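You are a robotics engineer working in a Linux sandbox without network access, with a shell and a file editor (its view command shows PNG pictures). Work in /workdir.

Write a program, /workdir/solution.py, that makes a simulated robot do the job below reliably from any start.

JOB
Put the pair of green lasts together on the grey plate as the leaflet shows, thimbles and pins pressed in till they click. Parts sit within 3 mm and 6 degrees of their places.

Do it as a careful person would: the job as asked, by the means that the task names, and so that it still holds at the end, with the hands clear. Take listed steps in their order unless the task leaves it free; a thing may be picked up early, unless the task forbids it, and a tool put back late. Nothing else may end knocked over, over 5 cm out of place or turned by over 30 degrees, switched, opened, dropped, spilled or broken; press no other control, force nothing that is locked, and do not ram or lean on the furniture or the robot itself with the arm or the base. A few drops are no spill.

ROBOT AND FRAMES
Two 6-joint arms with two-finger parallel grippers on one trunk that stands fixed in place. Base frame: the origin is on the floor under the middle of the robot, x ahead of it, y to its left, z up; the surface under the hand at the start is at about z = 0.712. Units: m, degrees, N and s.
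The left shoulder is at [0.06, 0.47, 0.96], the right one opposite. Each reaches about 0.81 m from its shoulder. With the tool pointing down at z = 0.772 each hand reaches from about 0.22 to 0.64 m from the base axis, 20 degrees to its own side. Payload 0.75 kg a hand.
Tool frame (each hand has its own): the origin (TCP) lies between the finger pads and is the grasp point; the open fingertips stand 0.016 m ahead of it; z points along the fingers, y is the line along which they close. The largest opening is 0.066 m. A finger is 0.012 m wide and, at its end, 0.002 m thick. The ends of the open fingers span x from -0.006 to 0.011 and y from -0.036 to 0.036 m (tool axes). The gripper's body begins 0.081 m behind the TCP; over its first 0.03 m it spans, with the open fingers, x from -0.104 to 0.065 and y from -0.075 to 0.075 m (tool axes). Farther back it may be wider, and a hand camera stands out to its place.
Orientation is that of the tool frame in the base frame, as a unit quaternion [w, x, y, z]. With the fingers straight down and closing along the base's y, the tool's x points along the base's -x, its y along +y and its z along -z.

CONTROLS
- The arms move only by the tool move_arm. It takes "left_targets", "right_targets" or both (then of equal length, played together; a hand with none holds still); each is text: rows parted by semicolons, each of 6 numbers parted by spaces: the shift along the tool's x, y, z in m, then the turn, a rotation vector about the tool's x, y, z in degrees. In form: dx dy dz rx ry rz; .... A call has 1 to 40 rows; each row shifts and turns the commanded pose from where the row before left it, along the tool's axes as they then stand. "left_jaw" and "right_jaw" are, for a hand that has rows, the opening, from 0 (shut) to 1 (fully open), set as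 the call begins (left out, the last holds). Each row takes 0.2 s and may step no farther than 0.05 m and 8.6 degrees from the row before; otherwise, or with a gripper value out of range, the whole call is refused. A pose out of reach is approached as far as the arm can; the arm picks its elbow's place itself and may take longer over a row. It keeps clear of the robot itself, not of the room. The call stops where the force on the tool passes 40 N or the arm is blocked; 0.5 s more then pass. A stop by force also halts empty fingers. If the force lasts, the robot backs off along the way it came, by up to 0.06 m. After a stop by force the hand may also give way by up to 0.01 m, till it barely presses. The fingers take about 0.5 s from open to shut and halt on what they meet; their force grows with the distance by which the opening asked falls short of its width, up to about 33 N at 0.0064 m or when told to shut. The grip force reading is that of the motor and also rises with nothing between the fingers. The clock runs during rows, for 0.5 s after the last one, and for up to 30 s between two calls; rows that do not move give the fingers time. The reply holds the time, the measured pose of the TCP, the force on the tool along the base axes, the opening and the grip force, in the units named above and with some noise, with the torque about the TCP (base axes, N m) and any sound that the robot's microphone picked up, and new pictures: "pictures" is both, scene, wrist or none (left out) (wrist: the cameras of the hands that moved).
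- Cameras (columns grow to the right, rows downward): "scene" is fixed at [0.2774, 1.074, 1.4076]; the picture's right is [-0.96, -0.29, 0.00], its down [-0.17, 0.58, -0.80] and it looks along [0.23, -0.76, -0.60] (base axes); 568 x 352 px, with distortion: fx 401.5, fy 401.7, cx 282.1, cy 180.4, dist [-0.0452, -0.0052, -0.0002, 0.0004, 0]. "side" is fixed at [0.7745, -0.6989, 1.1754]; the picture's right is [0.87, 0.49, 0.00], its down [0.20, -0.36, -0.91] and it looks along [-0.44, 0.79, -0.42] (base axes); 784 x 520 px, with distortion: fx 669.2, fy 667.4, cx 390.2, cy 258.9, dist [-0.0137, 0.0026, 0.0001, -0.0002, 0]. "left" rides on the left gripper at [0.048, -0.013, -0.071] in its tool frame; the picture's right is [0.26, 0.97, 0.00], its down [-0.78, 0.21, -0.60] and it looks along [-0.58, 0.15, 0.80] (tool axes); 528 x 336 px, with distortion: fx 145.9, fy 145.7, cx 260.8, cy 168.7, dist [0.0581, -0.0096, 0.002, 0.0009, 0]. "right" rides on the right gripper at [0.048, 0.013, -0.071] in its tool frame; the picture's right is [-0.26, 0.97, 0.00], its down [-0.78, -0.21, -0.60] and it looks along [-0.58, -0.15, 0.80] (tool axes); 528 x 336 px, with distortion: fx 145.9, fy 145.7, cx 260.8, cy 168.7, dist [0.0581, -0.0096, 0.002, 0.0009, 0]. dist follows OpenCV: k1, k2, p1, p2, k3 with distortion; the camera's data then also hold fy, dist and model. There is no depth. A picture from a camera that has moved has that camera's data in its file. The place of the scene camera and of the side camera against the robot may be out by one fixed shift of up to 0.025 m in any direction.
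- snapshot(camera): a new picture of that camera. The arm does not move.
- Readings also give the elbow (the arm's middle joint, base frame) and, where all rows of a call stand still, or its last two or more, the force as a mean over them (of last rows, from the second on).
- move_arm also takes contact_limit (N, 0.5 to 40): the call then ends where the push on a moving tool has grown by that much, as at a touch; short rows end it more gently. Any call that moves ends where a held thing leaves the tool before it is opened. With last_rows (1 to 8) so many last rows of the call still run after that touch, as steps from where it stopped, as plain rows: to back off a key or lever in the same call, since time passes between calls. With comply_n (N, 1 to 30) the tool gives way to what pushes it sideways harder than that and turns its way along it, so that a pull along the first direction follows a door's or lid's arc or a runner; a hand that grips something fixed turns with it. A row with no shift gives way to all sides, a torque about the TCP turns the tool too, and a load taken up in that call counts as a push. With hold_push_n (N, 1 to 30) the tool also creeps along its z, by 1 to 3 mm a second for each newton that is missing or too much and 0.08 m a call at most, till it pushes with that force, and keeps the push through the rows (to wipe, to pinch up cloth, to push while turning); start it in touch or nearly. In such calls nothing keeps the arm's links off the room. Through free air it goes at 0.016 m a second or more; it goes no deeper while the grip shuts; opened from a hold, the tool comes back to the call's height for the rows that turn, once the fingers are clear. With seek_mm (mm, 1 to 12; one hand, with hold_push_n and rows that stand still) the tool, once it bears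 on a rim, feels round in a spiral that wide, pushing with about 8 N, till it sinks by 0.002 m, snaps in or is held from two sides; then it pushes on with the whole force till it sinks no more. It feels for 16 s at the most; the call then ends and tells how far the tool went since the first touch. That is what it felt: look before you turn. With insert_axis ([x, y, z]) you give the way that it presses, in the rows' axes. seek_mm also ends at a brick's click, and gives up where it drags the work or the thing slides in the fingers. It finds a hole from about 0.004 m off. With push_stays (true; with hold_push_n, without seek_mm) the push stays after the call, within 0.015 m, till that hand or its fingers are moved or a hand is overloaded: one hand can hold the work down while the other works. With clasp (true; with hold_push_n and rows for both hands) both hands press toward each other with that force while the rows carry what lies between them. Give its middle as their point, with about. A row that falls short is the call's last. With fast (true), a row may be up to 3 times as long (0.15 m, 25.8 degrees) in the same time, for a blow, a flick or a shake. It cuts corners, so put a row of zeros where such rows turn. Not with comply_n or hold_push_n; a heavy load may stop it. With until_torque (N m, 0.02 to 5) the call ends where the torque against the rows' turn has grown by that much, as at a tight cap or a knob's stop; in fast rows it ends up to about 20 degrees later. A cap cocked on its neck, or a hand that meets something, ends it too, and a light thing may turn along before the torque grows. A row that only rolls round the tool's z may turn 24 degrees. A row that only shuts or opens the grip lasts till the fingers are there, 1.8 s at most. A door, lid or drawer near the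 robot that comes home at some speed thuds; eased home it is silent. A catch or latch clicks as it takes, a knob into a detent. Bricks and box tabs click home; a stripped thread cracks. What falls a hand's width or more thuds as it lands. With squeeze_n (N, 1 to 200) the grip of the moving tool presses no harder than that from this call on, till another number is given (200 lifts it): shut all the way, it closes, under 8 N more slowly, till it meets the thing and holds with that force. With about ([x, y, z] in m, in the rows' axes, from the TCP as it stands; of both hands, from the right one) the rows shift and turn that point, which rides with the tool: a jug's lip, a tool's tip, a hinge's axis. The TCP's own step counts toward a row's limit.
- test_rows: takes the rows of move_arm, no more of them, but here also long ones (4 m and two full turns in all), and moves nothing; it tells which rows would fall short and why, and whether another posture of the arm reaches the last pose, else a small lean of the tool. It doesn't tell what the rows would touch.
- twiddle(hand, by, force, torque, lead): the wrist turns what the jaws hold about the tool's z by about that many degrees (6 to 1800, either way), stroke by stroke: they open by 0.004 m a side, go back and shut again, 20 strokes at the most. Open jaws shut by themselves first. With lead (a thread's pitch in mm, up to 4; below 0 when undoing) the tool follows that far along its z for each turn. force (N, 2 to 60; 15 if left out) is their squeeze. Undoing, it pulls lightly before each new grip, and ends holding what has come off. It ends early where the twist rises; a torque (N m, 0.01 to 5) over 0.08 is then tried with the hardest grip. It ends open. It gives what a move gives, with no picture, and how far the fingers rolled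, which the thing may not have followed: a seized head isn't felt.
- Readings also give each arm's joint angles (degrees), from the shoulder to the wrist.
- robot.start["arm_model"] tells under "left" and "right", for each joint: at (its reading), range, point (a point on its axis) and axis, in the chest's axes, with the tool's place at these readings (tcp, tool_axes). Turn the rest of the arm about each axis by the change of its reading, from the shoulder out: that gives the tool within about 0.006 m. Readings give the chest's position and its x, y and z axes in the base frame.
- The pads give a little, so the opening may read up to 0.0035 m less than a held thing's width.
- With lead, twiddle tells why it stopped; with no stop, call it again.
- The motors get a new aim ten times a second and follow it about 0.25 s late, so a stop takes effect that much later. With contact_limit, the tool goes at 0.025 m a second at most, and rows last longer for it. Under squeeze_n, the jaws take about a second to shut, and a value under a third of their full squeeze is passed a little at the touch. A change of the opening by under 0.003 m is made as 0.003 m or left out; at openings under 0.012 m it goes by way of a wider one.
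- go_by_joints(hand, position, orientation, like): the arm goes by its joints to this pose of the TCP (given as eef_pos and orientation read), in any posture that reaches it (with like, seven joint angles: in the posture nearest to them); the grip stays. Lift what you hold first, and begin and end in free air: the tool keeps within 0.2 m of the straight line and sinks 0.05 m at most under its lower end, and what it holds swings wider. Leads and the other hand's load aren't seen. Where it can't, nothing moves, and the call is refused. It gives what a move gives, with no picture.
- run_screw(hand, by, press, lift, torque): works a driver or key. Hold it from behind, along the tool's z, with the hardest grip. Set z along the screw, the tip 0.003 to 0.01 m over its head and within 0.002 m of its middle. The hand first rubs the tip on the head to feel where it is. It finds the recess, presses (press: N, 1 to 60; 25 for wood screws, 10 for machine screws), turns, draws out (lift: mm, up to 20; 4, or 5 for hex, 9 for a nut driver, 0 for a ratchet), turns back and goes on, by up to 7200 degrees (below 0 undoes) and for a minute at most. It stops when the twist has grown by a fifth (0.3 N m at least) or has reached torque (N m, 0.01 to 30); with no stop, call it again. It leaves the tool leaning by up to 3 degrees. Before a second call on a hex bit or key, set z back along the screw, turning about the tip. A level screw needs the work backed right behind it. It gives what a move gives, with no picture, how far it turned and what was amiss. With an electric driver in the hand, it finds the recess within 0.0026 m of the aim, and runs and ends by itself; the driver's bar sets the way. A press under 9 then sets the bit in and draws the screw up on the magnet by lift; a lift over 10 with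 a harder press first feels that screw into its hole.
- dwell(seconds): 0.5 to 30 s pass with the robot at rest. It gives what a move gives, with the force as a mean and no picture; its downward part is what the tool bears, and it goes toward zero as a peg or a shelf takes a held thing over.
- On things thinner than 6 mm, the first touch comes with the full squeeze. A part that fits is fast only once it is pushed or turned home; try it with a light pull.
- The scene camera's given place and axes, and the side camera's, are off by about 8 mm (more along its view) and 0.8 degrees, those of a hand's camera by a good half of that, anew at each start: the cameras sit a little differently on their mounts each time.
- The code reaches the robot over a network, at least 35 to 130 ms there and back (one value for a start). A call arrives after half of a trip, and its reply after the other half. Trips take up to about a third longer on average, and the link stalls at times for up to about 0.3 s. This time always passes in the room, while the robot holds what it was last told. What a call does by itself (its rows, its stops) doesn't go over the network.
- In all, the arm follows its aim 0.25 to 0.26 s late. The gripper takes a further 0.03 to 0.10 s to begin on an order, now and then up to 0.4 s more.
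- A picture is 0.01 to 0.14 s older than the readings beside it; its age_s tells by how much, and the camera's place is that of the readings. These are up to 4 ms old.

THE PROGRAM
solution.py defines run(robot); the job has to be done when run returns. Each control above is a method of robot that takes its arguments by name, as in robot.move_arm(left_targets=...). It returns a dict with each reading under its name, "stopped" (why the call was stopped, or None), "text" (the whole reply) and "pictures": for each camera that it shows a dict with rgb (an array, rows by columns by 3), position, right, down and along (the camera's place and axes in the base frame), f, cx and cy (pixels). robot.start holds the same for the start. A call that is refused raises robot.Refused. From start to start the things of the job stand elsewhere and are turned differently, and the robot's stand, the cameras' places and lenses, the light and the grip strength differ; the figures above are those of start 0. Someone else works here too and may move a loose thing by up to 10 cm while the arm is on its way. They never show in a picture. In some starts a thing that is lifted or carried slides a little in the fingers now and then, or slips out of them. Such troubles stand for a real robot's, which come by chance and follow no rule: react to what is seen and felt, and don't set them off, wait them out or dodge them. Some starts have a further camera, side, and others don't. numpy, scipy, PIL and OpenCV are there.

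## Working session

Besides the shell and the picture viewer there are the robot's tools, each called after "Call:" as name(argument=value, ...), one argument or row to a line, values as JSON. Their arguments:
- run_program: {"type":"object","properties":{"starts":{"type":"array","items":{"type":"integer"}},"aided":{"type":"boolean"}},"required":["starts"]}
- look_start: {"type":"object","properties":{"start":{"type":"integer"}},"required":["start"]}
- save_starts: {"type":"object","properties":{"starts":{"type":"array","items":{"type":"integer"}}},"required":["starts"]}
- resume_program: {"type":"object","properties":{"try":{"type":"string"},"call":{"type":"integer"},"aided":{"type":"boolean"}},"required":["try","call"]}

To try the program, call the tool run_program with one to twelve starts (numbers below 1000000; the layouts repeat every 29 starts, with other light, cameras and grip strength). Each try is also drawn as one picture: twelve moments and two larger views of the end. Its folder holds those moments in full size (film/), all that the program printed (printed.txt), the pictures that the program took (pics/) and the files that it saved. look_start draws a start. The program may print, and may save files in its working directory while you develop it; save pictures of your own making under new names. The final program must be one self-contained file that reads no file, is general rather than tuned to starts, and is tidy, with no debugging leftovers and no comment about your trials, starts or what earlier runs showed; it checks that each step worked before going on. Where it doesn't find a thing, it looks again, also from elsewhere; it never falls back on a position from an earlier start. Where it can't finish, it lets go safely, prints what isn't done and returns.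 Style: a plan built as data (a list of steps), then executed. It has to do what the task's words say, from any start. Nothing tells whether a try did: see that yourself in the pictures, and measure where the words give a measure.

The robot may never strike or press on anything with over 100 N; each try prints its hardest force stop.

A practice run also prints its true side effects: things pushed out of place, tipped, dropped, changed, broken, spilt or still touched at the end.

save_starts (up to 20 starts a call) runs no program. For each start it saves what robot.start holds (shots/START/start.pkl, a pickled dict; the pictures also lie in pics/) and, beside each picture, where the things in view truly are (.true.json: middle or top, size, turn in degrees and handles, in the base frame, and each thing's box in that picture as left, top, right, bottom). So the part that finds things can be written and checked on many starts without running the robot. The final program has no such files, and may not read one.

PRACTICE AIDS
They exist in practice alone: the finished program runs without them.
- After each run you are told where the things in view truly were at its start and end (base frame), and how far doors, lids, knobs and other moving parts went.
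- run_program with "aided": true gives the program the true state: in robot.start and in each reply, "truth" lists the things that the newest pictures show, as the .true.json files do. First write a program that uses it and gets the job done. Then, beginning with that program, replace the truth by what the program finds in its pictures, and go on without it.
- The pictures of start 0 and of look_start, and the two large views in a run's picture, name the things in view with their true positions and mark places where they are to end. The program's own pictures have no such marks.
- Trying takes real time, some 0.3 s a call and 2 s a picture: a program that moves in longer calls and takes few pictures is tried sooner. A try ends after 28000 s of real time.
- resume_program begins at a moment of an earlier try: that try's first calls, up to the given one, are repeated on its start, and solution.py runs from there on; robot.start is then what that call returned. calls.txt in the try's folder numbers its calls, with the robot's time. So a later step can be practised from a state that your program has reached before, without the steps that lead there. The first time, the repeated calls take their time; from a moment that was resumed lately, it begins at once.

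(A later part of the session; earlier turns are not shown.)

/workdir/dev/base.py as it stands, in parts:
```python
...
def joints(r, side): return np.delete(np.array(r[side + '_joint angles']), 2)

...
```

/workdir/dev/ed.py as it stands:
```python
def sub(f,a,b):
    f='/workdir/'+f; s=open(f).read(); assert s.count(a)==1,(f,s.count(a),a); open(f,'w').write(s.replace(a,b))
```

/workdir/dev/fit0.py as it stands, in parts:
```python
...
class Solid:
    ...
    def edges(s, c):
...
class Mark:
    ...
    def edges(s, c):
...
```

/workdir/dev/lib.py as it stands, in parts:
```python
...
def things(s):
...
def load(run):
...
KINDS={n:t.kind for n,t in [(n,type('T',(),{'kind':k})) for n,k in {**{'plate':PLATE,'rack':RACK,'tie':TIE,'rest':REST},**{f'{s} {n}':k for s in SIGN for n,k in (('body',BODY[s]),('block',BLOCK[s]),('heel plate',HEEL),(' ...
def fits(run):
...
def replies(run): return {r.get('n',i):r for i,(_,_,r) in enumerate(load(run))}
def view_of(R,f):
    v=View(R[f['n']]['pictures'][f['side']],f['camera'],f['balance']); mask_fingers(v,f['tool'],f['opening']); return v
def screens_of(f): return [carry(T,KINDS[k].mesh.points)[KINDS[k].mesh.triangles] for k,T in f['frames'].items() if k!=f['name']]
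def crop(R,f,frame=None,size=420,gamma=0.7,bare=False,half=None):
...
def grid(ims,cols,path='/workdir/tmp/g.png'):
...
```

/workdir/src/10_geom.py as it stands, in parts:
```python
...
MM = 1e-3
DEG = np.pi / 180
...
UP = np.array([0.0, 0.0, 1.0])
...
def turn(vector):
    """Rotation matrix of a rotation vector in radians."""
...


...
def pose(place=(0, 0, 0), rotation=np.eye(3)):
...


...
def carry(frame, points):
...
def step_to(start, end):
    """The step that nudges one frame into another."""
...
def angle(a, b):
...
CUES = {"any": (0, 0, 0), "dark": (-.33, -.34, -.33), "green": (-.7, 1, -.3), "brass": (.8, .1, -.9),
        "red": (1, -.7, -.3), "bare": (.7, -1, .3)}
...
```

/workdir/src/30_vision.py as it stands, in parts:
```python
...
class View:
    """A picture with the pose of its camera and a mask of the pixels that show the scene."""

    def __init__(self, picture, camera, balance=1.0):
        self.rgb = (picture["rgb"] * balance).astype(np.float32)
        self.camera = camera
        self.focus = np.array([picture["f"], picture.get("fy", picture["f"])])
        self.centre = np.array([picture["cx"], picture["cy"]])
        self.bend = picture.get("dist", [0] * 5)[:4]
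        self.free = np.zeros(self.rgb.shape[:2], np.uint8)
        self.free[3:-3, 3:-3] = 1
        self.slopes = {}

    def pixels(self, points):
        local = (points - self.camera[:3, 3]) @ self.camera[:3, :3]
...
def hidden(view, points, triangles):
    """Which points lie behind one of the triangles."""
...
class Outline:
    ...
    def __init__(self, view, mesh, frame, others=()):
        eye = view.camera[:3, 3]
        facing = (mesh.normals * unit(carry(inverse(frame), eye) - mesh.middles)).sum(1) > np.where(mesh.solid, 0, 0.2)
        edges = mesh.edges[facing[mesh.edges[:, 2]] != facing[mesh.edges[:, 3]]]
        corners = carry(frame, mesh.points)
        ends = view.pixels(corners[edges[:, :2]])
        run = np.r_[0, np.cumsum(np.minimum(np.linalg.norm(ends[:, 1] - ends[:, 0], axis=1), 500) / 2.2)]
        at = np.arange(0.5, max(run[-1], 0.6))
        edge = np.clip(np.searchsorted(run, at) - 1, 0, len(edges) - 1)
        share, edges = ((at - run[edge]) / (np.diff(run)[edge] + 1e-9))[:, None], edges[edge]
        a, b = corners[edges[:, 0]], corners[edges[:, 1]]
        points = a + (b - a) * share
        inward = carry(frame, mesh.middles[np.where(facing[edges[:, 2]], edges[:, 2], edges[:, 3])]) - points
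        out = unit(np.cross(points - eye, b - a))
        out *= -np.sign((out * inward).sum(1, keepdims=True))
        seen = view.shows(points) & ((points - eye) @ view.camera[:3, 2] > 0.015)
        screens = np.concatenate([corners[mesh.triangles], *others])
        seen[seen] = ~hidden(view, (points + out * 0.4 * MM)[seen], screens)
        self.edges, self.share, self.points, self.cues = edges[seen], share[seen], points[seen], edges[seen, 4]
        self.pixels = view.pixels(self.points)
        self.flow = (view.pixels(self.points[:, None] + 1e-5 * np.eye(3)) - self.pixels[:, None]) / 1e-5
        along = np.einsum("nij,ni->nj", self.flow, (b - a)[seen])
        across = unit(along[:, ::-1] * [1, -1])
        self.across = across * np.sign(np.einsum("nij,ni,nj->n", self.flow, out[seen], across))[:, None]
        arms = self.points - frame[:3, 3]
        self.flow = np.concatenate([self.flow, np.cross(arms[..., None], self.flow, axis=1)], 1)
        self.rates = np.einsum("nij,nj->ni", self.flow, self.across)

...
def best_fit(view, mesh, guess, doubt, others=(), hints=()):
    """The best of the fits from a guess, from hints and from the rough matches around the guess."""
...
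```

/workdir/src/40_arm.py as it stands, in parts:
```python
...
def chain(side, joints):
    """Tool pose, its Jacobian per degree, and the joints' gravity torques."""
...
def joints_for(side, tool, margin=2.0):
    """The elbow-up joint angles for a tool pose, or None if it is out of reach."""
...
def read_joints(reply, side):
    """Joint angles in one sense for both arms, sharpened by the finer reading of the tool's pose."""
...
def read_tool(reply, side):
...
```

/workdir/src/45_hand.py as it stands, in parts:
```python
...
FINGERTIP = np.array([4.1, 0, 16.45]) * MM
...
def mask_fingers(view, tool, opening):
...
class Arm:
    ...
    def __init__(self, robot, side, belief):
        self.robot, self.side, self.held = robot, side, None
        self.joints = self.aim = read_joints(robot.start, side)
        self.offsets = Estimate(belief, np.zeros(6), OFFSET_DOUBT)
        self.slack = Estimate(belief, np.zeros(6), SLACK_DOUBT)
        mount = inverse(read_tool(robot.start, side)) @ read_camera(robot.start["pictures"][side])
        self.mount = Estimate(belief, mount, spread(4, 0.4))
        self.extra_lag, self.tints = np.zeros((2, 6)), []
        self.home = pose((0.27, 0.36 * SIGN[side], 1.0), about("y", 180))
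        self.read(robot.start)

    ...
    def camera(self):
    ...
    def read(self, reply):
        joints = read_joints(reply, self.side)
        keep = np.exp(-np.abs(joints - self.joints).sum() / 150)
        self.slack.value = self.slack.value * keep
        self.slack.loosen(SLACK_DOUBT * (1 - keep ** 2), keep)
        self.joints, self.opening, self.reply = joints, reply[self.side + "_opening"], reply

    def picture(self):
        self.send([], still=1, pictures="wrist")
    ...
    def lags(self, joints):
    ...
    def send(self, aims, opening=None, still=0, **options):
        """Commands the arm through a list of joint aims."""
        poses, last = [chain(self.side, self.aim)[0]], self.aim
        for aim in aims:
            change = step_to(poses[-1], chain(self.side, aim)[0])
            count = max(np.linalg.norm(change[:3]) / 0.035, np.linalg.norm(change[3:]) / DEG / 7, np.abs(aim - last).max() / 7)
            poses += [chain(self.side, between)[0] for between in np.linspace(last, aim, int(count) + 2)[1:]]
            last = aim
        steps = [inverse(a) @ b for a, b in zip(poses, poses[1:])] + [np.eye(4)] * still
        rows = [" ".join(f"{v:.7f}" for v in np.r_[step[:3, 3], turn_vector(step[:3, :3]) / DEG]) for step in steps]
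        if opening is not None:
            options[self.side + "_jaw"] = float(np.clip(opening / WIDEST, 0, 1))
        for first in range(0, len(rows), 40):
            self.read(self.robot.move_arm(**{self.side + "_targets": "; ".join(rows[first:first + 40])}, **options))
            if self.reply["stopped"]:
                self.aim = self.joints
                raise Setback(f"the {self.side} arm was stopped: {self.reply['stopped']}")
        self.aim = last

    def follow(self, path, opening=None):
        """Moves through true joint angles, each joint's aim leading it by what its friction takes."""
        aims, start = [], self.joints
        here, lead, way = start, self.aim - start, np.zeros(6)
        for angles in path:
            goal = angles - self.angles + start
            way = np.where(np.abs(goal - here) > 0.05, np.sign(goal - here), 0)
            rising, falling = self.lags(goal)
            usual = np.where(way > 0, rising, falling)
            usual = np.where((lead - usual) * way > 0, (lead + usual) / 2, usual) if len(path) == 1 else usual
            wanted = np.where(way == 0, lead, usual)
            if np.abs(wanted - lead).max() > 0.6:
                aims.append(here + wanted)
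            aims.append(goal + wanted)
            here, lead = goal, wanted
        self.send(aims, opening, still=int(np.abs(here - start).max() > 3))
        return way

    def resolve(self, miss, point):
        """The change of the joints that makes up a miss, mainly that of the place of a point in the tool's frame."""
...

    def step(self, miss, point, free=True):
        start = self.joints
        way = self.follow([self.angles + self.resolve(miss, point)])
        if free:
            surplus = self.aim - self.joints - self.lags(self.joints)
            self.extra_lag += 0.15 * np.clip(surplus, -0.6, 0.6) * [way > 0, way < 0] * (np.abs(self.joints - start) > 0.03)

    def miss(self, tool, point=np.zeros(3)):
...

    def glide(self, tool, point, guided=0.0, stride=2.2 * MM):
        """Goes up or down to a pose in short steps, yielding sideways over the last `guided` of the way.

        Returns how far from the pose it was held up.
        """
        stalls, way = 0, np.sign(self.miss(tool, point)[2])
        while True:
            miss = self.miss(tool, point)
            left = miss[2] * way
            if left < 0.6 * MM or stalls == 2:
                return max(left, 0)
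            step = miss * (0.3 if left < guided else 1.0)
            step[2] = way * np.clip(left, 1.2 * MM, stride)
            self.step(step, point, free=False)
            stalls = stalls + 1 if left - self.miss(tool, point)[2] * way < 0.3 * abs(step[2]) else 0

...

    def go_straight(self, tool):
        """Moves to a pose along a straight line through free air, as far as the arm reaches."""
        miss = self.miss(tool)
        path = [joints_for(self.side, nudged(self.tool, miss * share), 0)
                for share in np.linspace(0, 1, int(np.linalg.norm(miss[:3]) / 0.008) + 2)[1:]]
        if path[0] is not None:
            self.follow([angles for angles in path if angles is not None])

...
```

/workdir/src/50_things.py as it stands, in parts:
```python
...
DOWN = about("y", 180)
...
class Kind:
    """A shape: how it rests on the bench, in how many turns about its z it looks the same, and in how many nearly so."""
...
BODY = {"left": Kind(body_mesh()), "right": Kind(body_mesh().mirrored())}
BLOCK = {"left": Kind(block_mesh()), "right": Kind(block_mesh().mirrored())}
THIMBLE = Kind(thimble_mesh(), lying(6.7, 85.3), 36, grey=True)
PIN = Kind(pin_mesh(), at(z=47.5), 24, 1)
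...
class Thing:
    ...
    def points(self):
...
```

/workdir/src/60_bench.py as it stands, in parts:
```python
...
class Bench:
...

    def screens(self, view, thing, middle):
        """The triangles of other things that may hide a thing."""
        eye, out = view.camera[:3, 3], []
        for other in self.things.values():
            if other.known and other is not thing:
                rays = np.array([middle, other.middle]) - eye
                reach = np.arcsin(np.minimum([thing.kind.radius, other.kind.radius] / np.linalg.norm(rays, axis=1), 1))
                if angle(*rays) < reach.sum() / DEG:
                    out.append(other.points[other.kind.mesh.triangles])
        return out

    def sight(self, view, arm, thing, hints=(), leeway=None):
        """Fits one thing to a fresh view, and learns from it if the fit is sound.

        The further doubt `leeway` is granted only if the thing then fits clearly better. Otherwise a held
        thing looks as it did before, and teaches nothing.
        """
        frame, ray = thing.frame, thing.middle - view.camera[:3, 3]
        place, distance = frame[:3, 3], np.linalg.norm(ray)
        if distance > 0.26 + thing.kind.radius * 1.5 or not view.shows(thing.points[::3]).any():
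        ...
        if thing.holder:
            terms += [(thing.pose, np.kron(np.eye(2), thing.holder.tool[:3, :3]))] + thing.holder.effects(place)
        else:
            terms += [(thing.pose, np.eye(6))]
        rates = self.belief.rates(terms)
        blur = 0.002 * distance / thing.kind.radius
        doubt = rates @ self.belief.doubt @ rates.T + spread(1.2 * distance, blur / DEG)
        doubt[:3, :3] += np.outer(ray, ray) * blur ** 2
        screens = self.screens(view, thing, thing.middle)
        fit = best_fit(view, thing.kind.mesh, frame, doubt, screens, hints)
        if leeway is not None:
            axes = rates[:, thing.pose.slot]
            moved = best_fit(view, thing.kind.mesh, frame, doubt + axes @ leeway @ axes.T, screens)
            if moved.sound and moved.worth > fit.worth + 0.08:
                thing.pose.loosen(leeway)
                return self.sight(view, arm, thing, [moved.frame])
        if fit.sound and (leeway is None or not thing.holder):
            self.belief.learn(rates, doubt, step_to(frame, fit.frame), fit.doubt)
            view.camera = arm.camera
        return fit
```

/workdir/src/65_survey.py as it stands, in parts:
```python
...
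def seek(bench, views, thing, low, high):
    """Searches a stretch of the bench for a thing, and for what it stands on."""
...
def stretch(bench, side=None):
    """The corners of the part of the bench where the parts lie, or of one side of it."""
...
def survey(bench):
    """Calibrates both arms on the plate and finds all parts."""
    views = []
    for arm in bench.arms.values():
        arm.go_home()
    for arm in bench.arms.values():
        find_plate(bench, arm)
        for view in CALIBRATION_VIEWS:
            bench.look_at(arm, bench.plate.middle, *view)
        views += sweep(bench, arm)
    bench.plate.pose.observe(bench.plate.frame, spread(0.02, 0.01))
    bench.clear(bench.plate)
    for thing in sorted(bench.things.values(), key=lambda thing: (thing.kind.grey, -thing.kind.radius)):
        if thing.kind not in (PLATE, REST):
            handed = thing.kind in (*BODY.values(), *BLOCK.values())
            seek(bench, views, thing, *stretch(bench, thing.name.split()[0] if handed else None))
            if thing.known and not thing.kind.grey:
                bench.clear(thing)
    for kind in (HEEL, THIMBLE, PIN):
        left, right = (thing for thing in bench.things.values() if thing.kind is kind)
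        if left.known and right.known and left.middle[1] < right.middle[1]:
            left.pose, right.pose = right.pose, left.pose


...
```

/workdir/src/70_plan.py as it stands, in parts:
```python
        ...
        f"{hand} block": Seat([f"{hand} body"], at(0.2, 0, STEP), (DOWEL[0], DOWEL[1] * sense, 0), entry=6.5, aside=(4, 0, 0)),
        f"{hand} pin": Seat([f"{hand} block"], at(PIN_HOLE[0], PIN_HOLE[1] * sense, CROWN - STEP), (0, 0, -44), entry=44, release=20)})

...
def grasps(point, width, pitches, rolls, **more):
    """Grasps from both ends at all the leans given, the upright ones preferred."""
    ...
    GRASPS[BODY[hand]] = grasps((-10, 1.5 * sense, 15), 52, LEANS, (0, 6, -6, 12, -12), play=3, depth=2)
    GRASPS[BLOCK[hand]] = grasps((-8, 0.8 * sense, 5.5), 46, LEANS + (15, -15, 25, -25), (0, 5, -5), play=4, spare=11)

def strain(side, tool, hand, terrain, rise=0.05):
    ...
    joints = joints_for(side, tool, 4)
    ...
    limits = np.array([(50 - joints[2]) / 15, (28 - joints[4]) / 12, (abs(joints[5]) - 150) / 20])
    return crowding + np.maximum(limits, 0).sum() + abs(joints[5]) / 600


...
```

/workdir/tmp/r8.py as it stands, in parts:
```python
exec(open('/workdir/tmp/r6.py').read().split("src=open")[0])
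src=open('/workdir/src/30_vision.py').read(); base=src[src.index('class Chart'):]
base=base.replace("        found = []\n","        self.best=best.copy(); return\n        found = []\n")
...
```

View /workdir/runs/016_start3/film.png

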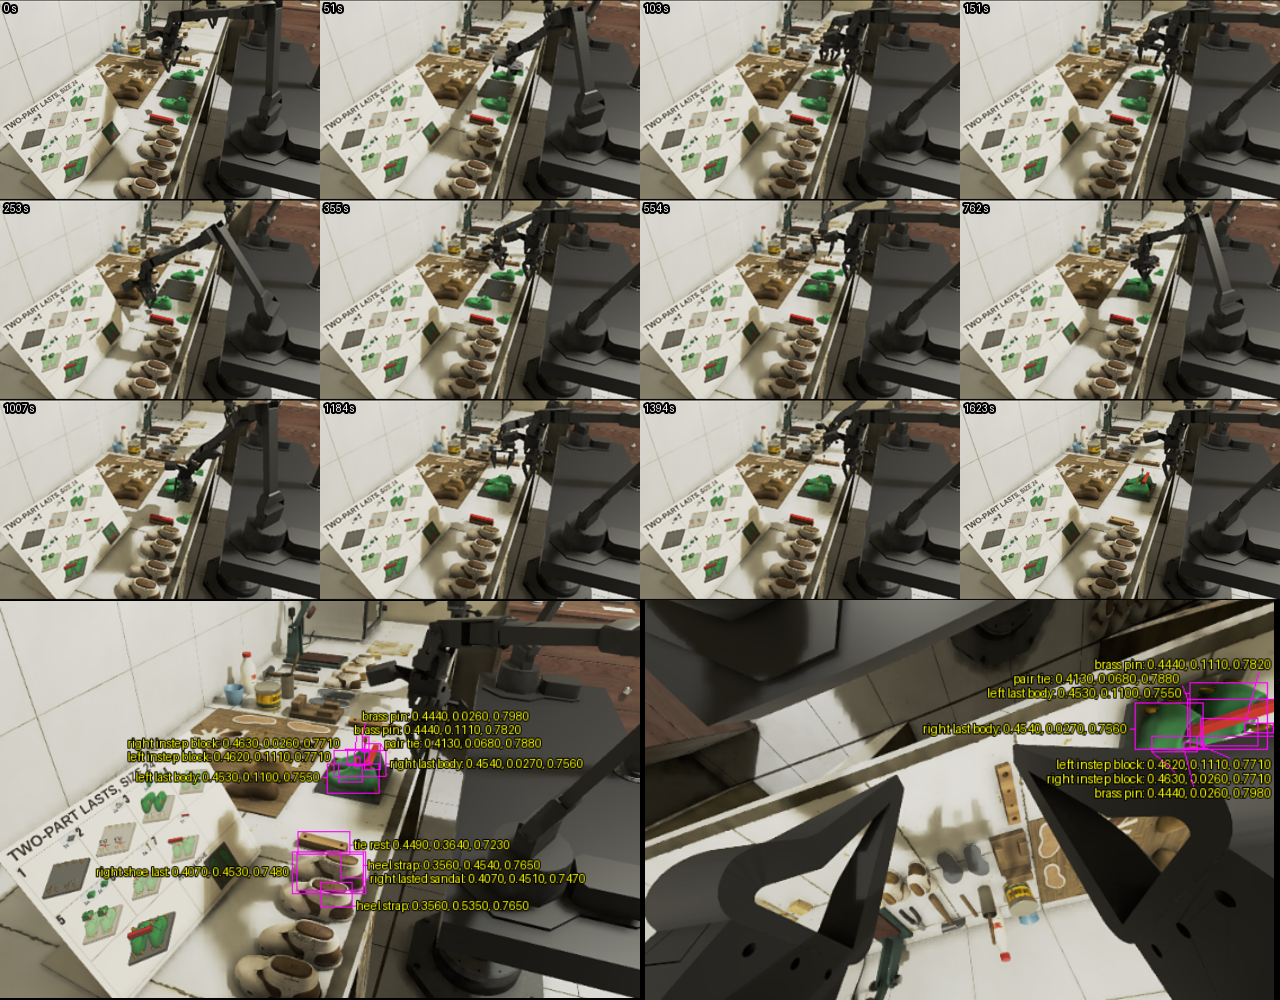

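```bash
cd /workdir && python3 - <<'E'
exec(open('/workdir/dev/lib.py').read())
L=load('016_start3'); R={r.get('n'):(nm,kw,r) for nm,kw,r in L}
base=set(R[200][2])
for n,(nm,kw,r) in R.items():
    if n and set(r)-base-{'left_mean force','right_mean force'}: print(n,{k:r[k] for k in set(r)-base if 'mean' not in k and 'allow' not in k})
print(R[353][2]['text'][-420:])
E
```

```text
168 {}
169 {}
232 {}
233 {}
234 {}
235 {}
236 {}
237 {}
238 {}
239 {}
240 {}
241 {}
242 {}
243 {}
244 {}
245 {}
246 {}
247 {}
248 {}
249 {}
250 {}
251 {}
252 {}
253 {}
254 {}
255 {}
256 {}
257 {}
258 {}
259 {}
260 {}
261 {}
262 {}
263 {}
264 {}
265 {}
266 {}
267 {}
268 {}
269 {}
270 {}
271 {}
272 {}
273 {}
274 {}
275 {}
276 {}
277 {}
278 {}
279 {}
280 {}
281 {}
282 {}
283 {}
284 {}
285 {}
286 {}
287 {}
288 {}
289 {}
290 {}
291 {}
292 {}
293 {}
294 {}
295 {}
296 {}
297 {}
298 {}
299 {}
300 {}
301 {}
302 {}
303 {}
304 {}
305 {}
306 {}
307 {}
308 {}
309 {}
310 {}
311 {}
312 {}
313 {}
314 {}
315 {}
316 {}
317 {}
318 {}
319 {}
320 {}
321 {}
322 {}
323 {}
324 {}
325 {}
326 {}
327 {}
328 {}
329 {}
330 {}
331 {}
332 {}
333 {}
334 {}
335 {}
336 {}
337 {}
338 {}
339 {}
353 {'heard': 'snap'}
369 {}
370 {}
371 {}
372 {}
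373 {}
374 {}
375 {}
376 {}
377 {}
378 {}
379 {}
380 {}
381 {}
382 {}
383 {}
384 {}
385 {}
386 {}
387 {}
388 {}
389 {}
390 {}
391 {}
392 {}
393 {}
394 {}
395 {}
396 {}
397 {}
398 {}
399 {}
400 {}
401 {}
402 {}
403 {}
404 {}
405 {}
406 {}
407 {}
408 {}
409 {}
467 {'heard': 'snap'}
523 {}
524 {}
525 {}
526 {}
527 {}
528 {}
529 {}
530 {}
531 {}
532 {}
533 {}
534 {}
535 {}
536 {}
537 {}
538 {}
539 {}
540 {}
541 {}
542 {}
543 {}
544 {}
545 {}
546 {}
547 {}
548 {}
549 {}
550 {}
551 {}
552 {}
553 {}
554 {}
555 {}
556 {}
557 {}
558 {}
559 {}
560 {}
561 {}
562 {}
563 {}
564 {}
565 {}
566 {}
567 {}
568 {}
569 {}
570 {}
571 {}
572 {}
573 {}
574 {}
575 {}
576 {}
577 {}
578 {}
579 {}
580 {}
581 {}
582 {}
583 {}
584 {}
585 {}
586 {}
587 {}
588 {}
589 {}
590 {}
591 {}
592 {}
593 {}
594 {}
595 {}
596 {}
597 {}
598 {}
599 {}
600 {}
601 {}
602 {}
603 {}
604 {}
605 {}
606 {}
607 {}
608 {}
609 {}
610 {}
611 {}
612 {}
613 {}
614 {}
615 {}
616 {}
617 {}
618 {}
619 {}
620 {}
621 {}
622 {}
623 {}
624 {}
625 {}
626 {}
627 {}
628 {}
629 {}
630 {}
631 {}
632 {}
633 {}
634 {}
635 {}
636 {}
679 {}
680 {}
681 {}
682 {}
683 {}
684 {}
685 {}
686 {}
687 {}
688 {}
689 {}
690 {}
691 {}
692 {}
693 {}
694 {}
695 {}
696 {}
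697 {}
698 {}
699 {}
700 {}
701 {}
702 {}
703 {}
704 {}
705 {}
706 {}
707 {}
708 {}
709 {}
710 {}
711 {}
712 {}
713 {}
714 {}
715 {}
716 {}
717 {}
718 {}
719 {}
720 {}
721 {}
722 {}
723 {}
724 {}
725 {}
726 {}
727 {}
728 {}
729 {}
730 {}
731 {}
732 {}
733 {}
734 {}
735 {}
736 {}
737 {}
738 {}
739 {}
740 {}
741 {}
742 {}
743 {}
744 {}
745 {}
746 {}
.002, 1.0, -0.003]
right_ft_force: [1.6, 2.4, 2.9]
right_wrist_torque: [-0.08, 0.1, 0.0]
right_opening: 0.0658
right_grip_force: 0.0
right_joint angles: [27.7, -21.4, 0.0, 123.5, 0.0, 78.5, 27.5]
right_elbow: [0.0121, -0.495, 1.2611]
left joints allow a turn about the tool's z of: [180.0, -170.0]
chest position: [-0.0002, 0.0001, 0.96]
chest axes: [[1.0, 0.0, 0.0001], [0.0, 1.0, 0.0], [-0.0001, 0.0, 1.0]]
heard: snap
```

```bash
cd /workdir && cat > tmp/aims.py <<'E'
exec(open('/workdir/dev/lib.py').read())
def aims(run,state=None):
    """yields n, side, aim joints, joints, reply"""
    L=load(run); aim={}
    if state:
        st=pickle.load(open(state,'rb')); aim={s:chain(s,a['aim'])[0] for s,a in st['arms'].items()}
    out={}
    for i,(nm,kw,r) in enumerate(L[1:],1):
        if nm=='go_by_joints': s=kw['hand']; aim[s]=pose(kw['position'],DOWN)
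        else:
            s='left' if 'left_targets' in kw else 'right'
            for row in kw[s+'_targets'].split(';'):
                v=np.array(row.split(),float); aim[s]=aim[s]@pose(v[:3],turn(v[3:]*DEG))
            if r['stopped']: aim[s]=read_tool(r,s)
        out[r.get('n',i)]=(s,joints_for(s,aim[s],-5),read_joints(r,s),r)
    return out
if __name__=='__main__':
    A=aims(sys.argv[1],sys.argv[2] if sys.argv[2]!='-' else None)
    for a,b in zip(sys.argv[3::2],sys.argv[4::2]):
        last=None
        for n in range(int(a),int(b)+1):
            s,aim,j,r=A[n]; T=chain(s,j)[0]; Ta=chain(s,aim)[0]
            tip=lambda T:carry(T,FINGERTIP)/MM
            print(n,s[0],'lead',aim-j,'dq',(j-last) if last is not None else j.round(0),'tip',tip(T).round(1),'aim-tip',(tip(Ta)-tip(T)).round(1),'F',r[s+'_ft_force']); last=j
        print()
E
python3 tmp/aims.py 016_start3 runs/015_start3/state_heel.pkl 620 626 748 766 345 360 | sed 's/  */ /g'
```

```text
620 r lead [ 0.08 -0.27 -0.97 0.68 0.33 -0.43] dq [ 59. 54. 53. -10. 32. 1.] tip [435.4 125.8 837.6] aim-tip [0.1 4.3 9.6] F [0.6, -0.9, 2.0]
621 r lead [ 0.03 -0.37 -1.02 0.7 0.34 -0.45] dq [ 0.01 0.12 0. -0.01 0. 0. ] tip [435.2 125.6 836.1] aim-tip [ 0.8 4.4 11.1] F [-3.2, -6.4, 1.5]
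622 r lead [ 0.03 -0.37 -1.02 0.7 0.34 -0.45] dq [-0. 0.01 0. 0. -0. 0. ] tip [435.2 125.6 836. ] aim-tip [ 0.8 4.4 11.2] F [-2.9, -6.0, 0.7]
623 r lead [-0.19 -0.26 -0.41 0.69 0.04 -0.63] dq [-0.03 0. 0.4 0.11 -0.43 -0. ] tip [434.8 125.1 833.9] aim-tip [2. 1.3 5.9] F [1.5, 2.6, 1.5]
624 r lead [-0.14 -0.18 -0.86 0.59 0.27 -0.64] dq [-0.1 0.11 -0. 0.1 -0.59 -0.09] tip [436.2 126. 834. ] aim-tip [2.3 2.5 7.8] F [-0.1, 1.2, 2.1]
625 r lead [-0.07 -0.19 -0.84 -0.21 0.45 0.4 ] dq [-0.02 -0. -0.01 0.81 -0.01 -1.1 ] tip [435.1 126.7 833.9] aim-tip [2.7 1.7 7.6] F [0.0, 0.4, 2.0]
626 r lead [-0.06 -0.2 -0.84 -0.21 0.45 0.4 ] dq [-0.01 0. -0.01 -0. -0. -0. ] tip [435.1 126.6 833.9] aim-tip [2.6 1.7 7.6] F [1.0, 3.0, 1.3]

748 l lead [-0.17 -0.46 -0.07 0.03 -0.51 -0.16] dq [-48. 48. 53. -2. 71. -6.] tip [445. 35.9 841.2] aim-tip [ 1. -3.4 5.3] F [-2.6, 3.2, 1.3]
749 l lead [-0.17 -0.46 -0.07 0.03 -0.51 -0.16] dq [0. 0. 0. 0. 0. 0.] tip [445. 35.9 841.2] aim-tip [ 1. -3.4 5.3] F [-2.5, 4.1, 1.8]
750 l lead [-0.16 -0.45 -0.67 0.32 -0.34 -0.58] dq [-0.13 0.3 -0.52 0.26 -0.23 -0.63] tip [446.5 33.6 841.1] aim-tip [ 3.2 -4.3 8.5] F [-8.4, 9.3, -0.3]
751 l lead [-0.12 -0.78 0.41 0.26 -0.62 -0.34] dq [-0.05 0.9 0.44 0.21 -0.76 -0.48] tip [445.8 34.7 829.8] aim-tip [ 1.2 -1.7 5.9] F [-3.1, 5.6, 0.7]
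752 l lead [-0.12 -0.79 0.41 0.26 -0.61 -0.34] dq [-0. 0.01 0. 0. -0. 0. ] tip [445.8 34.7 829.7] aim-tip [ 1.2 -1.7 6. ] F [-2.4, 2.8, 1.9]
753 l lead [-0.15 -3. -0.02 0.29 -0.14 -0.37] dq [ 0.01 -0.35 0.39 0.21 -0.52 -0.62] tip [447. 34.7 831.3] aim-tip [ 4. -5.2 30.9] F [7.5, -7.7, -2.4]
754 l lead [-0.23 -0.34 -0.4 0.18 -0.07 -0.4 ] dq [-0.01 0.14 0.4 0.19 -0.29 -0.08] tip [446.6 36. 827.8] aim-tip [ 0.8 -3.3 5.7] F [-1.9, 3.2, 1.5]
755 l lead [-0.2 -0.54 0.01 0.16 -0.63 -0.42] dq [-0.06 0.46 -0.88 -0.01 0.07 -0.02] tip [448.2 33.3 828. ] aim-tip [ 1.3 -3.6 5.7] F [-3.9, 5.3, 2.0]
756 l lead [-0.12 -2.9 0.02 -0.01 -0.12 -0.37] dq [-0.07 -0.3 0.61 0.14 -0.46 -0.06] tip [447.6 33.6 827.9] aim-tip [ 3.3 -5.5 29.7] F [6.2, -6.9, -1.1]
757 l lead [-0.1 -2.79 0.01 -0.01 -0.18 -0.37] dq [-0.01 -0.16 0.34 -0. -0.14 -0. ] tip [447. 34.1 827.7] aim-tip [ 3.5 -5.4 28.6] F [8.8, -10.5, 0.7]
758 l lead [-0.08 -2.73 0.15 -0.01 -0.33 -0.35] dq [-0. -0.02 0.03 0. -0.01 -0. ] tip [447. 34.1 827.8] aim-tip [ 3.5 -5.1 27.2] F [9.3, -9.6, -0.3]
759 l lead [-0.05 -2.5 -0.07 -0.02 -0.08 -0.35] dq [-0. -0.17 0.37 0.01 -0.41 0.01] tip [447.1 34.1 827.7] aim-tip [ 3.4 -4.7 26. ] F [9.8, -10.0, 0.7]
760 l lead [-0.02 -2.44 0.07 -0.03 -0.14 -0.34] dq [-0.01 -0.03 0.04 0.02 -0.1 -0. ] tip [447.2 33.8 827.8] aim-tip [ 3.3 -4.2 24.6] F [8.9, -9.3, 1.4]
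761 l lead [-0.03 -2.33 0.1 0.05 -0.01 -0.29] dq [ 0.03 -0.1 0.2 -0.08 -0.3 -0.03] tip [447.5 33.6 827.8] aim-tip [ 2.8 -3.5 23.3] F [8.0, -9.2, 1.6]
762 l lead [-0.02 -2.02 -0.28 0.04 0.29 -0.36] dq [ 0. -0.34 0.68 0.01 -0.49 0.08] tip [447. 34.3 827.7] aim-tip [ 3. -3.4 22. ] F [8.0, -9.6, 2.6]
763 l lead [ 0. -1.93 -0.24 0.02 0.32 -0.34] dq [-0. -0.03 0.09 0.02 -0.19 -0. ] tip [447.3 34. 827.6] aim-tip [ 2.8 -3. 20.9] F [7.4, -9.3, 3.2]
764 l lead [ 0.01 -1.79 -0.27 0.01 0.01 -0.26] dq [ 0.01 -0.11 0.24 0.01 0.14 -0.08] tip [446.4 35.2 827.3] aim-tip [ 3.6 -3.7 19.8] F [-1.1, 0.5, -0.4]
765 l lead [ 0.03 -1.6 -0.36 -0. -0.38 -0.08] dq [-0. -0.01 -0.01 0.01 0.29 -0.17] tip [445.7 35.9 827.3] aim-tip [ 4.7 -4.7 18.5] F [-0.4, 0.8, -0.7]
766 l lead [ 0.03 -1.28 -0.68 0.02 -0.31 -0.04] dq [ 0.01 -0.03 0.02 -0.03 -0.12 -0.03] tip [446. 35.6 827.5] aim-tip [ 5.1 -5.1 17. ] F [-0.9, 1.1, -0.4]

345 l lead [-0.01 -0.29 0.22 0.12 -0.42 -0.29] dq [-43. 41. 76. -4. 65. -5.] tip [414.7 119.8 796.9] aim-tip [ 1. -0.4 1.5] F [1.7, -1.9, 2.4]
346 l lead [-0.27 -0.27 -0.04 0.21 0.04 -0.23] dq [-0.08 -0.03 0.63 0.05 -0.82 -0.12] tip [413.9 120. 794.1] aim-tip [-0.5 -1.7 2.5] F [2.6, -2.2, 2.7]
347 l lead [-0.19 -0.18 0.04 0.26 -0.08 -0.2 ] dq [-0.13 0.1 0.02 0.02 -0.27 -0.07] tip [413.6 118.8 793.1] aim-tip [-0.2 -0.9 1.3] F [1.8, -1.1, 2.7]
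348 l lead [-0.18 -0.12 0.04 0.3 0.15 -0.19] dq [ 0.01 0.08 0.08 -0.01 -0.24 0.01] tip [413.8 118.8 792. ] aim-tip [-0.8 -0. 0.8] F [1.7, -1.8, 7.5]
349 l lead [-0.13 -0.06 0.1 0.18 0.08 -0.08] dq [-0.04 0.01 -0.01 0.14 0.19 -0.1 ] tip [413.4 119.3 792.1] aim-tip [-0.9 0.2 0. ] F [-0.9, 1.3, 6.7]
350 l lead [-0.09 -0.01 0.08 0.16 0.03 0.01] dq [0.01 0. 0.02 0.02 0.02 0.17] tip [413.4 119.6 791.9] aim-tip [-0.6 0.3 -0.3] F [2.0, -1.3, 7.2]
351 l lead [-0.06 0.08 0.17 0.16 -0.03 -0.02] dq [-0.01 -0. 0.02 0. -0.1 0.05] tip [413.5 119.3 791.8] aim-tip [-0.8 0.9 -1.5] F [2.6, -3.4, 9.5]
352 l lead [-0.04 0.14 0.33 0.18 -0.14 -0.06] dq [ 0.01 0. 0. -0.02 -0.07 0.07] tip [413.8 119.2 791.8] aim-tip [-1.2 1.5 -2.7] F [1.8, -3.1, 8.5]
353 l lead [-0.02 0.2 0.35 0.1 -0.11 -0.03] dq [-0. -0.02 0.18 0.08 -0.23 -0.01] tip [413.8 119.5 791.1] aim-tip [-1.6 1.8 -3.3] F [1.1, -1.0, 10.0]
354 l lead [ 0.04 0.26 0.51 -0.01 -0.32 0.04] dq [-0.05 -0. 0. 0.12 0.01 -0.06] tip [413.7 119.5 791.1] aim-tip [-1.8 2.1 -4.6] F [4.2, -1.4, 10.0]
355 l lead [ 0.05 0.32 0.67 -0.01 -0.5 0.05] dq [0. 0. 0. 0. 0. 0.] tip [413.7 119.5 791.1] aim-tip [-2.1 2.5 -5.9] F [2.3, -2.8, 12.4]
356 l lead [ 0.05 0.48 0.65 -0.01 -0.43 0.05] dq [ 0. -0.09 0.18 -0. -0.25 0.01] tip [413.8 119.5 791.1] aim-tip [-2.5 3. -7.1] F [4.1, -3.7, 16.3]
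357 l lead [ 0.05 0.68 0.53 -0.01 -0.26 0.09] dq [ 0.01 -0.14 0.29 -0. -0.36 -0.03] tip [413.9 119.6 790.9] aim-tip [-2.9 3.3 -8.3] F [4.0, -3.9, 17.8]
358 l lead [ 0.05 0.74 0.69 -0.01 -0.45 0.09] dq [0. 0. 0. 0. 0. 0.] tip [413.9 119.6 790.9] aim-tip [-3.3 3.7 -9.5] F [-0.6, 0.8, 17.8]
359 l lead [ 0.05 0.8 0.86 -0.01 -0.63 0.09] dq [0. 0. 0. 0. 0. 0.] tip [413.9 119.6 790.9] aim-tip [ -3.6 4.1 -10.8] F [1.9, -2.2, 19.4]
360 l lead [ 0.06 0.93 0.89 -0.02 -0.64 0.1 ] dq [-0.01 -0.07 0.13 0.01 -0.18 -0. ] tip [413.9 119.6 790.9] aim-tip [ -4. 4.5 -12.1] F [2.6, -2.4, 21.7]
```

```bash
cd /workdir && python3 - <<'E'
exec(open('/workdir/dev/ed.py').read())
f='src/45_hand.py'
s=open(f).read(); a=s.index('    def glide('); b=s.index('    def go_straight(')
s=s[:a]+'''    def glide(self, tool, point, guided=0.0, force=14.0, stride=2.4 * MM):
        """Goes up or down to a pose in short steps, and returns how far from it it was held up.

        Over the last `guided` of the way it yields sideways and pushes with up to `force`. A snap ends it.
        """
        way, snaps, push = np.sign(self.miss(tool, point)[2]), self.snaps, 0.0
        for _ in range(70):
            miss = self.miss(tool, point)
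            left, length = miss[2] * way, np.clip(miss[2] * way, 1.2 * MM, stride)
            if left < 0.6 * MM or self.snaps > snaps:
                break
            upright = self.resolve(np.r_[UP * way * length, 0, 0, 0], point)
            sideways = self.resolve(miss * [1, 1, 0, 1, 1, 1] * (0.6 if left < guided else 1), point)
            # The shoulder must not turn back, or its friction would take up the push.
            share = 0.6 / max(-sideways[1] / upright[1], 0.6)
            levers = chain(self.side, self.angles)[1][2]
            self.follow([self.angles + upright + share * sideways], push=way * push * levers / (levers @ levers))
            lost = length - (left - self.miss(tool, point)[2] * way)
            resistance = -way * self.reply[self.side + "_ft_force"][2]
            if lost > 0.7 * length and (resistance > (force if left < guided else 7) or push > 0.035):
                break
            push = max(push + np.clip(lost - 0.3 * length, -5 * MM, 2 * MM), 0)
        return max(self.miss(tool, point)[2] * way, 0)

'''+s[b:]
open(f,'w').write(s)
sub(f,'''    def follow(self, path, opening=None):
        """Moves through true joint angles, each joint's aim leading it by what its friction takes."""
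        aims, start = [], self.joints
        here, lead, way = start, self.aim - start, np.zeros(6)''','''    def follow(self, path, opening=None, push=0.0):
        """Moves through true joint angles, each joint's aim leading it by what its friction takes, and by a push."""
        aims, start = [], self.joints
        here, lead, way, self.push = start, self.aim - start - self.push, np.zeros(6), push''')
sub(f,'''                aims.append(here + wanted)
            aims.append(goal + wanted)''','''                aims.append(here + wanted + push)
            aims.append(goal + wanted + push)''')
sub(f,'''    def step(self, miss, point, free=True):
        start = self.joints
        way = self.follow([self.angles + self.resolve(miss, point)])
        if free:
            surplus = self.aim - self.joints - self.lags(self.joints)
            self.extra_lag += 0.15 * np.clip(surplus, -0.6, 0.6) * [way > 0, way < 0] * (np.abs(self.joints - start) > 0.03)
''','''    def step(self, miss, point):
        """Makes a small move through free air, and learns the joints' friction from it."""
        start = self.joints
        way = self.follow([self.angles + self.resolve(miss, point)])
        surplus = self.aim - self.joints - self.lags(self.joints)
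        self.extra_lag += 0.15 * np.clip(surplus, -0.6, 0.6) * [way > 0, way < 0] * (np.abs(self.joints - start) > 0.03)
''')
sub(f,'''                self.aim = self.joints
''','''                self.aim, self.push = self.joints, 0.0
''')
sub(f,'''        self.extra_lag, self.tints = np.zeros((2, 6)), []''','''        self.extra_lag, self.push, self.snaps, self.tints = np.zeros((2, 6)), 0.0, 0, []''')
sub(f,'''        self.joints, self.opening, self.reply = joints, reply[self.side + "_opening"], reply
''','''        self.joints, self.opening, self.reply = joints, reply[self.side + "_opening"], reply
        self.snaps += any(word in str(reply.get("heard")) for word in ("snap", "click"))
''')
f='src/30_vision.py'
sub(f,'''        self.slopes = {}

    def pixels''','''        self.slopes, self.greenery = {}, []

    def pixels''')
sub(f,'''        seen[seen] = ~hidden(view, (points + out * 0.4 * MM)[seen], screens)
''','''        seen[seen] = ~hidden(view, (points + out * 0.4 * MM)[seen], screens)
        green = seen & (edges[:, 4] == list(CUES).index("green"))
        if view.greenery and green.any():
            seen[green] = ~hidden(view, eye + 10 * (points + out * MM - eye)[green], np.concatenate(view.greenery))
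''')
sub(f,'''    """A picture with the pose of its camera and a mask of the pixels that show the scene."""''','''    """A picture with the pose of its camera and a mask of the pixels that show the scene.

    Its `greenery` are the triangles of green things, against which other green things have no outline.
    """''')
f='src/60_bench.py'
s=open(f).read(); a=s.index('    def screens('); b=s.index('    def sight(')
s=s[:a]+'''    def in_line(self, view, thing):
        """The triangles of the other things that may be seen before or behind a thing."""
        eye, out = view.camera[:3, 3], {}
        for other in self.things.values():
            if other.known and other is not thing:
                rays = np.array([thing.middle, other.middle]) - eye
                reach = np.arcsin(np.minimum([thing.kind.radius, other.kind.radius] / np.linalg.norm(rays, axis=1), 1))
                if angle(*rays) < reach.sum() / DEG:
                    out[other] = other.points[other.kind.mesh.triangles]
        return out

'''+s[b:]
open(f,'w').write(s)
sub(f,'''        screens = self.screens(view, thing, thing.middle)
        fit = best_fit(view, thing.kind.mesh, frame, doubt, screens, hints)''','''        others, backed = self.in_line(view, thing), copy.copy(view)
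        backed.greenery = [triangles for other, triangles in others.items() if other.kind in GREEN]
        fit = best_fit(backed, thing.kind.mesh, frame, doubt, others.values(), hints)''')
sub(f,'best_fit(view, thing.kind.mesh, frame, doubt + axes @ leeway @ axes.T, screens)','best_fit(backed, thing.kind.mesh, frame, doubt + axes @ leeway @ axes.T, others.values())')
sub('src/50_things.py','''THIMBLE = Kind(''','''GREEN = (*BODY.values(), *BLOCK.values())
THIMBLE = Kind(''')
sub('src/65_survey.py','''            handed = thing.kind in (*BODY.values(), *BLOCK.values())
            seek(bench, views, thing, *stretch(bench, thing.name.split()[0] if handed else None))''','''            seek(bench, views, thing, *stretch(bench, thing.name.split()[0] if thing.kind in GREEN else None))''')
sub('src/70_plan.py','grasps((-8, 0.8 * sense, 5.5), 46,','grasps((-8, 1.2 * sense, 4.5), 45,')
sub('src/70_plan.py','entry=44, release=20)','entry=44, release=27)')
sub('src/70_plan.py','''    return crowding + np.maximum(limits, 0).sum() + abs(joints[5]) / 600''','''    return crowding + np.maximum(limits, 0).sum() + abs(joints[5]) / 600 + abs(joints[2] - 90) / 120''')
sub('dev/lib.py','''mask_fingers(v,f['tool'],f['opening']); return v''','''mask_fingers(v,f['tool'],f['opening']); v.greenery=[carry(T,KINDS[k].mesh.points)[KINDS[k].mesh.triangles] for k,T in f['frames'].items() if k!=f['name'] and KINDS[k] in GREEN]; return v''')
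E
cat > tmp/refit.py <<'E'
exec(open('/workdir/dev/lib.py').read())
run,name,a,b=sys.argv[1:5]; R=replies(run); ims=[]; seen=set()
for f in fits(run):
    if name in f['name'] and int(a)<=f['n']<=int(b):
        v=view_of(R,f); fit=best_fit(v,KINDS[f['name']].mesh,f['guess'],f['doubt'],screens_of(f)); sc=np.r_[[MM]*3,[DEG]*3]
        print(f['n'],f['name'],f"was w{f['worth']:.2f} n{f['count']} now w{fit.worth:.2f} n{fit.count}",'step',step_to(f['guess'],fit.frame)/sc,'post',np.sqrt(np.diag(fit.doubt))/sc)
        if f['n'] not in seen: seen.add(f['n']); ims.append(crop(R,{**f,'worth':fit.worth},fit.frame,380))
grid(ims[:12],4)
E
python3 tmp/refit.py 016_start3 "left block" 490 512 | sed 's/  */ /g';  python3 tmp/refit.py 016_start3 "right block" 543 577 | sed 's/  */ /g'
```

```text
491 left block was w0.76 n118 now w0.76 n118 step [-0.15 -0.84 0.27 0.16 0.34 -0.31] post [0.21 0.17 0.3 0.4 0.31 0.45]
493 left block was w0.76 n118 now w0.76 n118 step [-0.2 0.02 0.05 -0.38 -0.18 0.1 ] post [0.2 0.14 0.29 0.34 0.27 0.36]
493 left block was w0.76 n118 now w0.76 n118 step [-0.2 0.01 0. -0.62 -0.2 0.15] post [0.22 0.17 0.34 0.44 0.32 0.45]
495 left block was w0.66 n120 now w0.67 n99 step [-0.44 -0.01 0.56 -0.22 -0.26 0.37] post [0.27 0.16 0.34 0.34 0.27 0.4 ]
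495 left block was w0.68 n121 now w0.69 n100 step [-0.64 -0.03 0.87 -0.31 -0.34 0.63] post [0.32 0.19 0.41 0.44 0.33 0.51]
497 left block was w0.66 n104 now w0.70 n88 step [-0.57 -0.06 0.69 -0.27 -0.14 0.25] post [0.31 0.16 0.35 0.34 0.27 0.42]
497 left block was w0.69 n101 now w0.70 n90 step [-0.84 -0.08 1.07 -0.32 -0.16 0.55] post [0.38 0.19 0.44 0.44 0.33 0.55]
500 left block was w0.63 n95 now w0.70 n70 step [-0.49 -0.04 0.72 -0.26 -0.24 0.02] post [0.32 0.18 0.37 0.35 0.3 0.48]
500 left block was w0.64 n94 now w0.71 n70 step [-0.88 -0.18 1.3 -0.39 -0.44 0.07] post [0.44 0.3 0.5 0.51 0.42 0.88]
502 left block was w0.61 n93 now w0.71 n64 step [-0.52 -0.06 0.63 -0.29 -0. -0.01] post [0.33 0.19 0.38 0.35 0.32 0.49]
502 left block was w0.63 n94 now w0.72 n63 step [-0.82 -0.24 1.1 -0.55 -0.14 -0.07] post [0.43 0.32 0.52 0.53 0.47 0.88]
507 left block was w0.59 n91 now w0.71 n63 step [-0.55 -0.07 0.71 -0.25 -0.01 -0.09] post [0.34 0.19 0.38 0.36 0.32 0.5 ]
507 left block was w0.61 n93 now w0.73 n65 step [-0.89 -0.22 1.24 -0.31 -0.16 -0.21] post [0.43 0.32 0.5 0.52 0.51 0.91]
512 left block was w0.43 n87 now w0.62 n41 step [-0.71 -0.01 0.84 -0.11 -0.04 -0.16] post [0.38 0.2 0.43 0.39 0.38 0.55]
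512 left block was w0.60 n77 now w0.71 n62 step [-0.62 -0.38 3.46 0.5 -3.29 -1.22] post [0.64 0.35 0.58 0.45 0.86 1.17]
512 left block was w0.60 n77 now w0.71 n62 step [-0.62 -0.38 3.46 0.5 -3.29 -1.22] post [0.64 0.35 0.58 0.45 0.86 1.17]
543 right block was w0.63 n106 now w0.63 n106 step [-0.17 0.31 0.08 -0.27 0.24 -0.52] post [0.38 0.29 0.26 0.51 0.71 0.76]
545 right block was w0.71 n104 now w0.71 n104 step [-0.65 0.22 0.12 0.06 0.21 0.01] post [0.32 0.23 0.23 0.43 0.61 0.59]
545 right block was w0.71 n107 now w0.71 n107 step [-0.87 0.27 0.05 0.1 0.78 0.01] post [0.36 0.3 0.32 0.59 0.99 0.78]
547 right block was w0.71 n104 now w0.72 n89 step [-0.68 0.16 0.2 -0.03 0.18 -0.19] post [0.36 0.22 0.23 0.42 0.6 0.59]
547 right block was w0.72 n107 now w0.73 n88 step [-0.85 0.16 0.24 -0.08 0.32 -0.18] post [0.42 0.32 0.31 0.6 0.98 0.8 ]
549 right block was w0.63 n82 now w0.63 n77 step [-0.78 0.36 0.17 0.12 0.36 0.07] post [0.5 0.24 0.25 0.45 0.6 0.66]
549 right block was w0.66 n83 now w0.66 n80 step [-2.75 0.57 0.75 0.81 0.68 -1.08] post [0.69 0.33 0.39 0.6 0.99 1.04]
554 right block was w0.65 n75 now w0.66 n72 step [-0.84 0.36 0.17 0.29 0.26 -0.25] post [0.51 0.24 0.26 0.44 0.62 0.7 ]
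554 right block was w0.65 n75 now w0.67 n72 step [-1.42 0.01 0.3 0.33 0.42 -1.69] post [0.71 0.38 0.4 0.64 1. 1.14]
558 right block was w0.66 n74 now w0.66 n72 step [-0.67 0.31 0.08 0.19 0.29 -0.47] post [0.53 0.23 0.27 0.44 0.61 0.68]
558 right block was w0.66 n72 now w0.67 n73 step [-1.17 -0. 0.07 0.05 0.72 -1.61] post [0.74 0.38 0.41 0.62 1.02 1.14]
563 right block was w0.67 n71 now w0.67 n71 step [-0.9 0.5 0.18 0.46 0.26 -0.29] post [0.52 0.23 0.27 0.44 0.62 0.68]
563 right block was w0.68 n71 now w0.68 n70 step [-1.61 0.29 0.35 0.6 0.31 -1.27] post [0.7 0.33 0.41 0.63 1.05 1.01]
568 right block was w0.62 n61 now w0.67 n55 step [-0.48 0.4 0.12 0.1 0.02 0.11] post [0.63 0.27 0.29 0.5 0.64 0.76]
568 right block was w0.64 n57 now w0.68 n52 step [-0.91 0.27 0.25 -0.36 -0.1 -0.03] post [1.46 0.59 0.54 1.18 1.3 1.56]
571 right block was w0.60 n75 now w0.67 n53 step [-2.41 0.38 0.43 -0.67 0.87 2.27] post [0.94 0.42 0.66 0.7 1.3 1.44]
575 right block was w0.36 n129 now w0.49 n40 step [-0.34 -0.38 -1.06 -1.01 1.21 -0.88] post [0.65 0.9 1.19 0.9 0.84 1.02]
577 right block was w0.45 n134 now w0.52 n37 step [ 0.88 -0.27 -0.61 -1.63 -0.29 -1.24] post [0.63 0.31 1.53 0.71 0.89 0.9 ]
```

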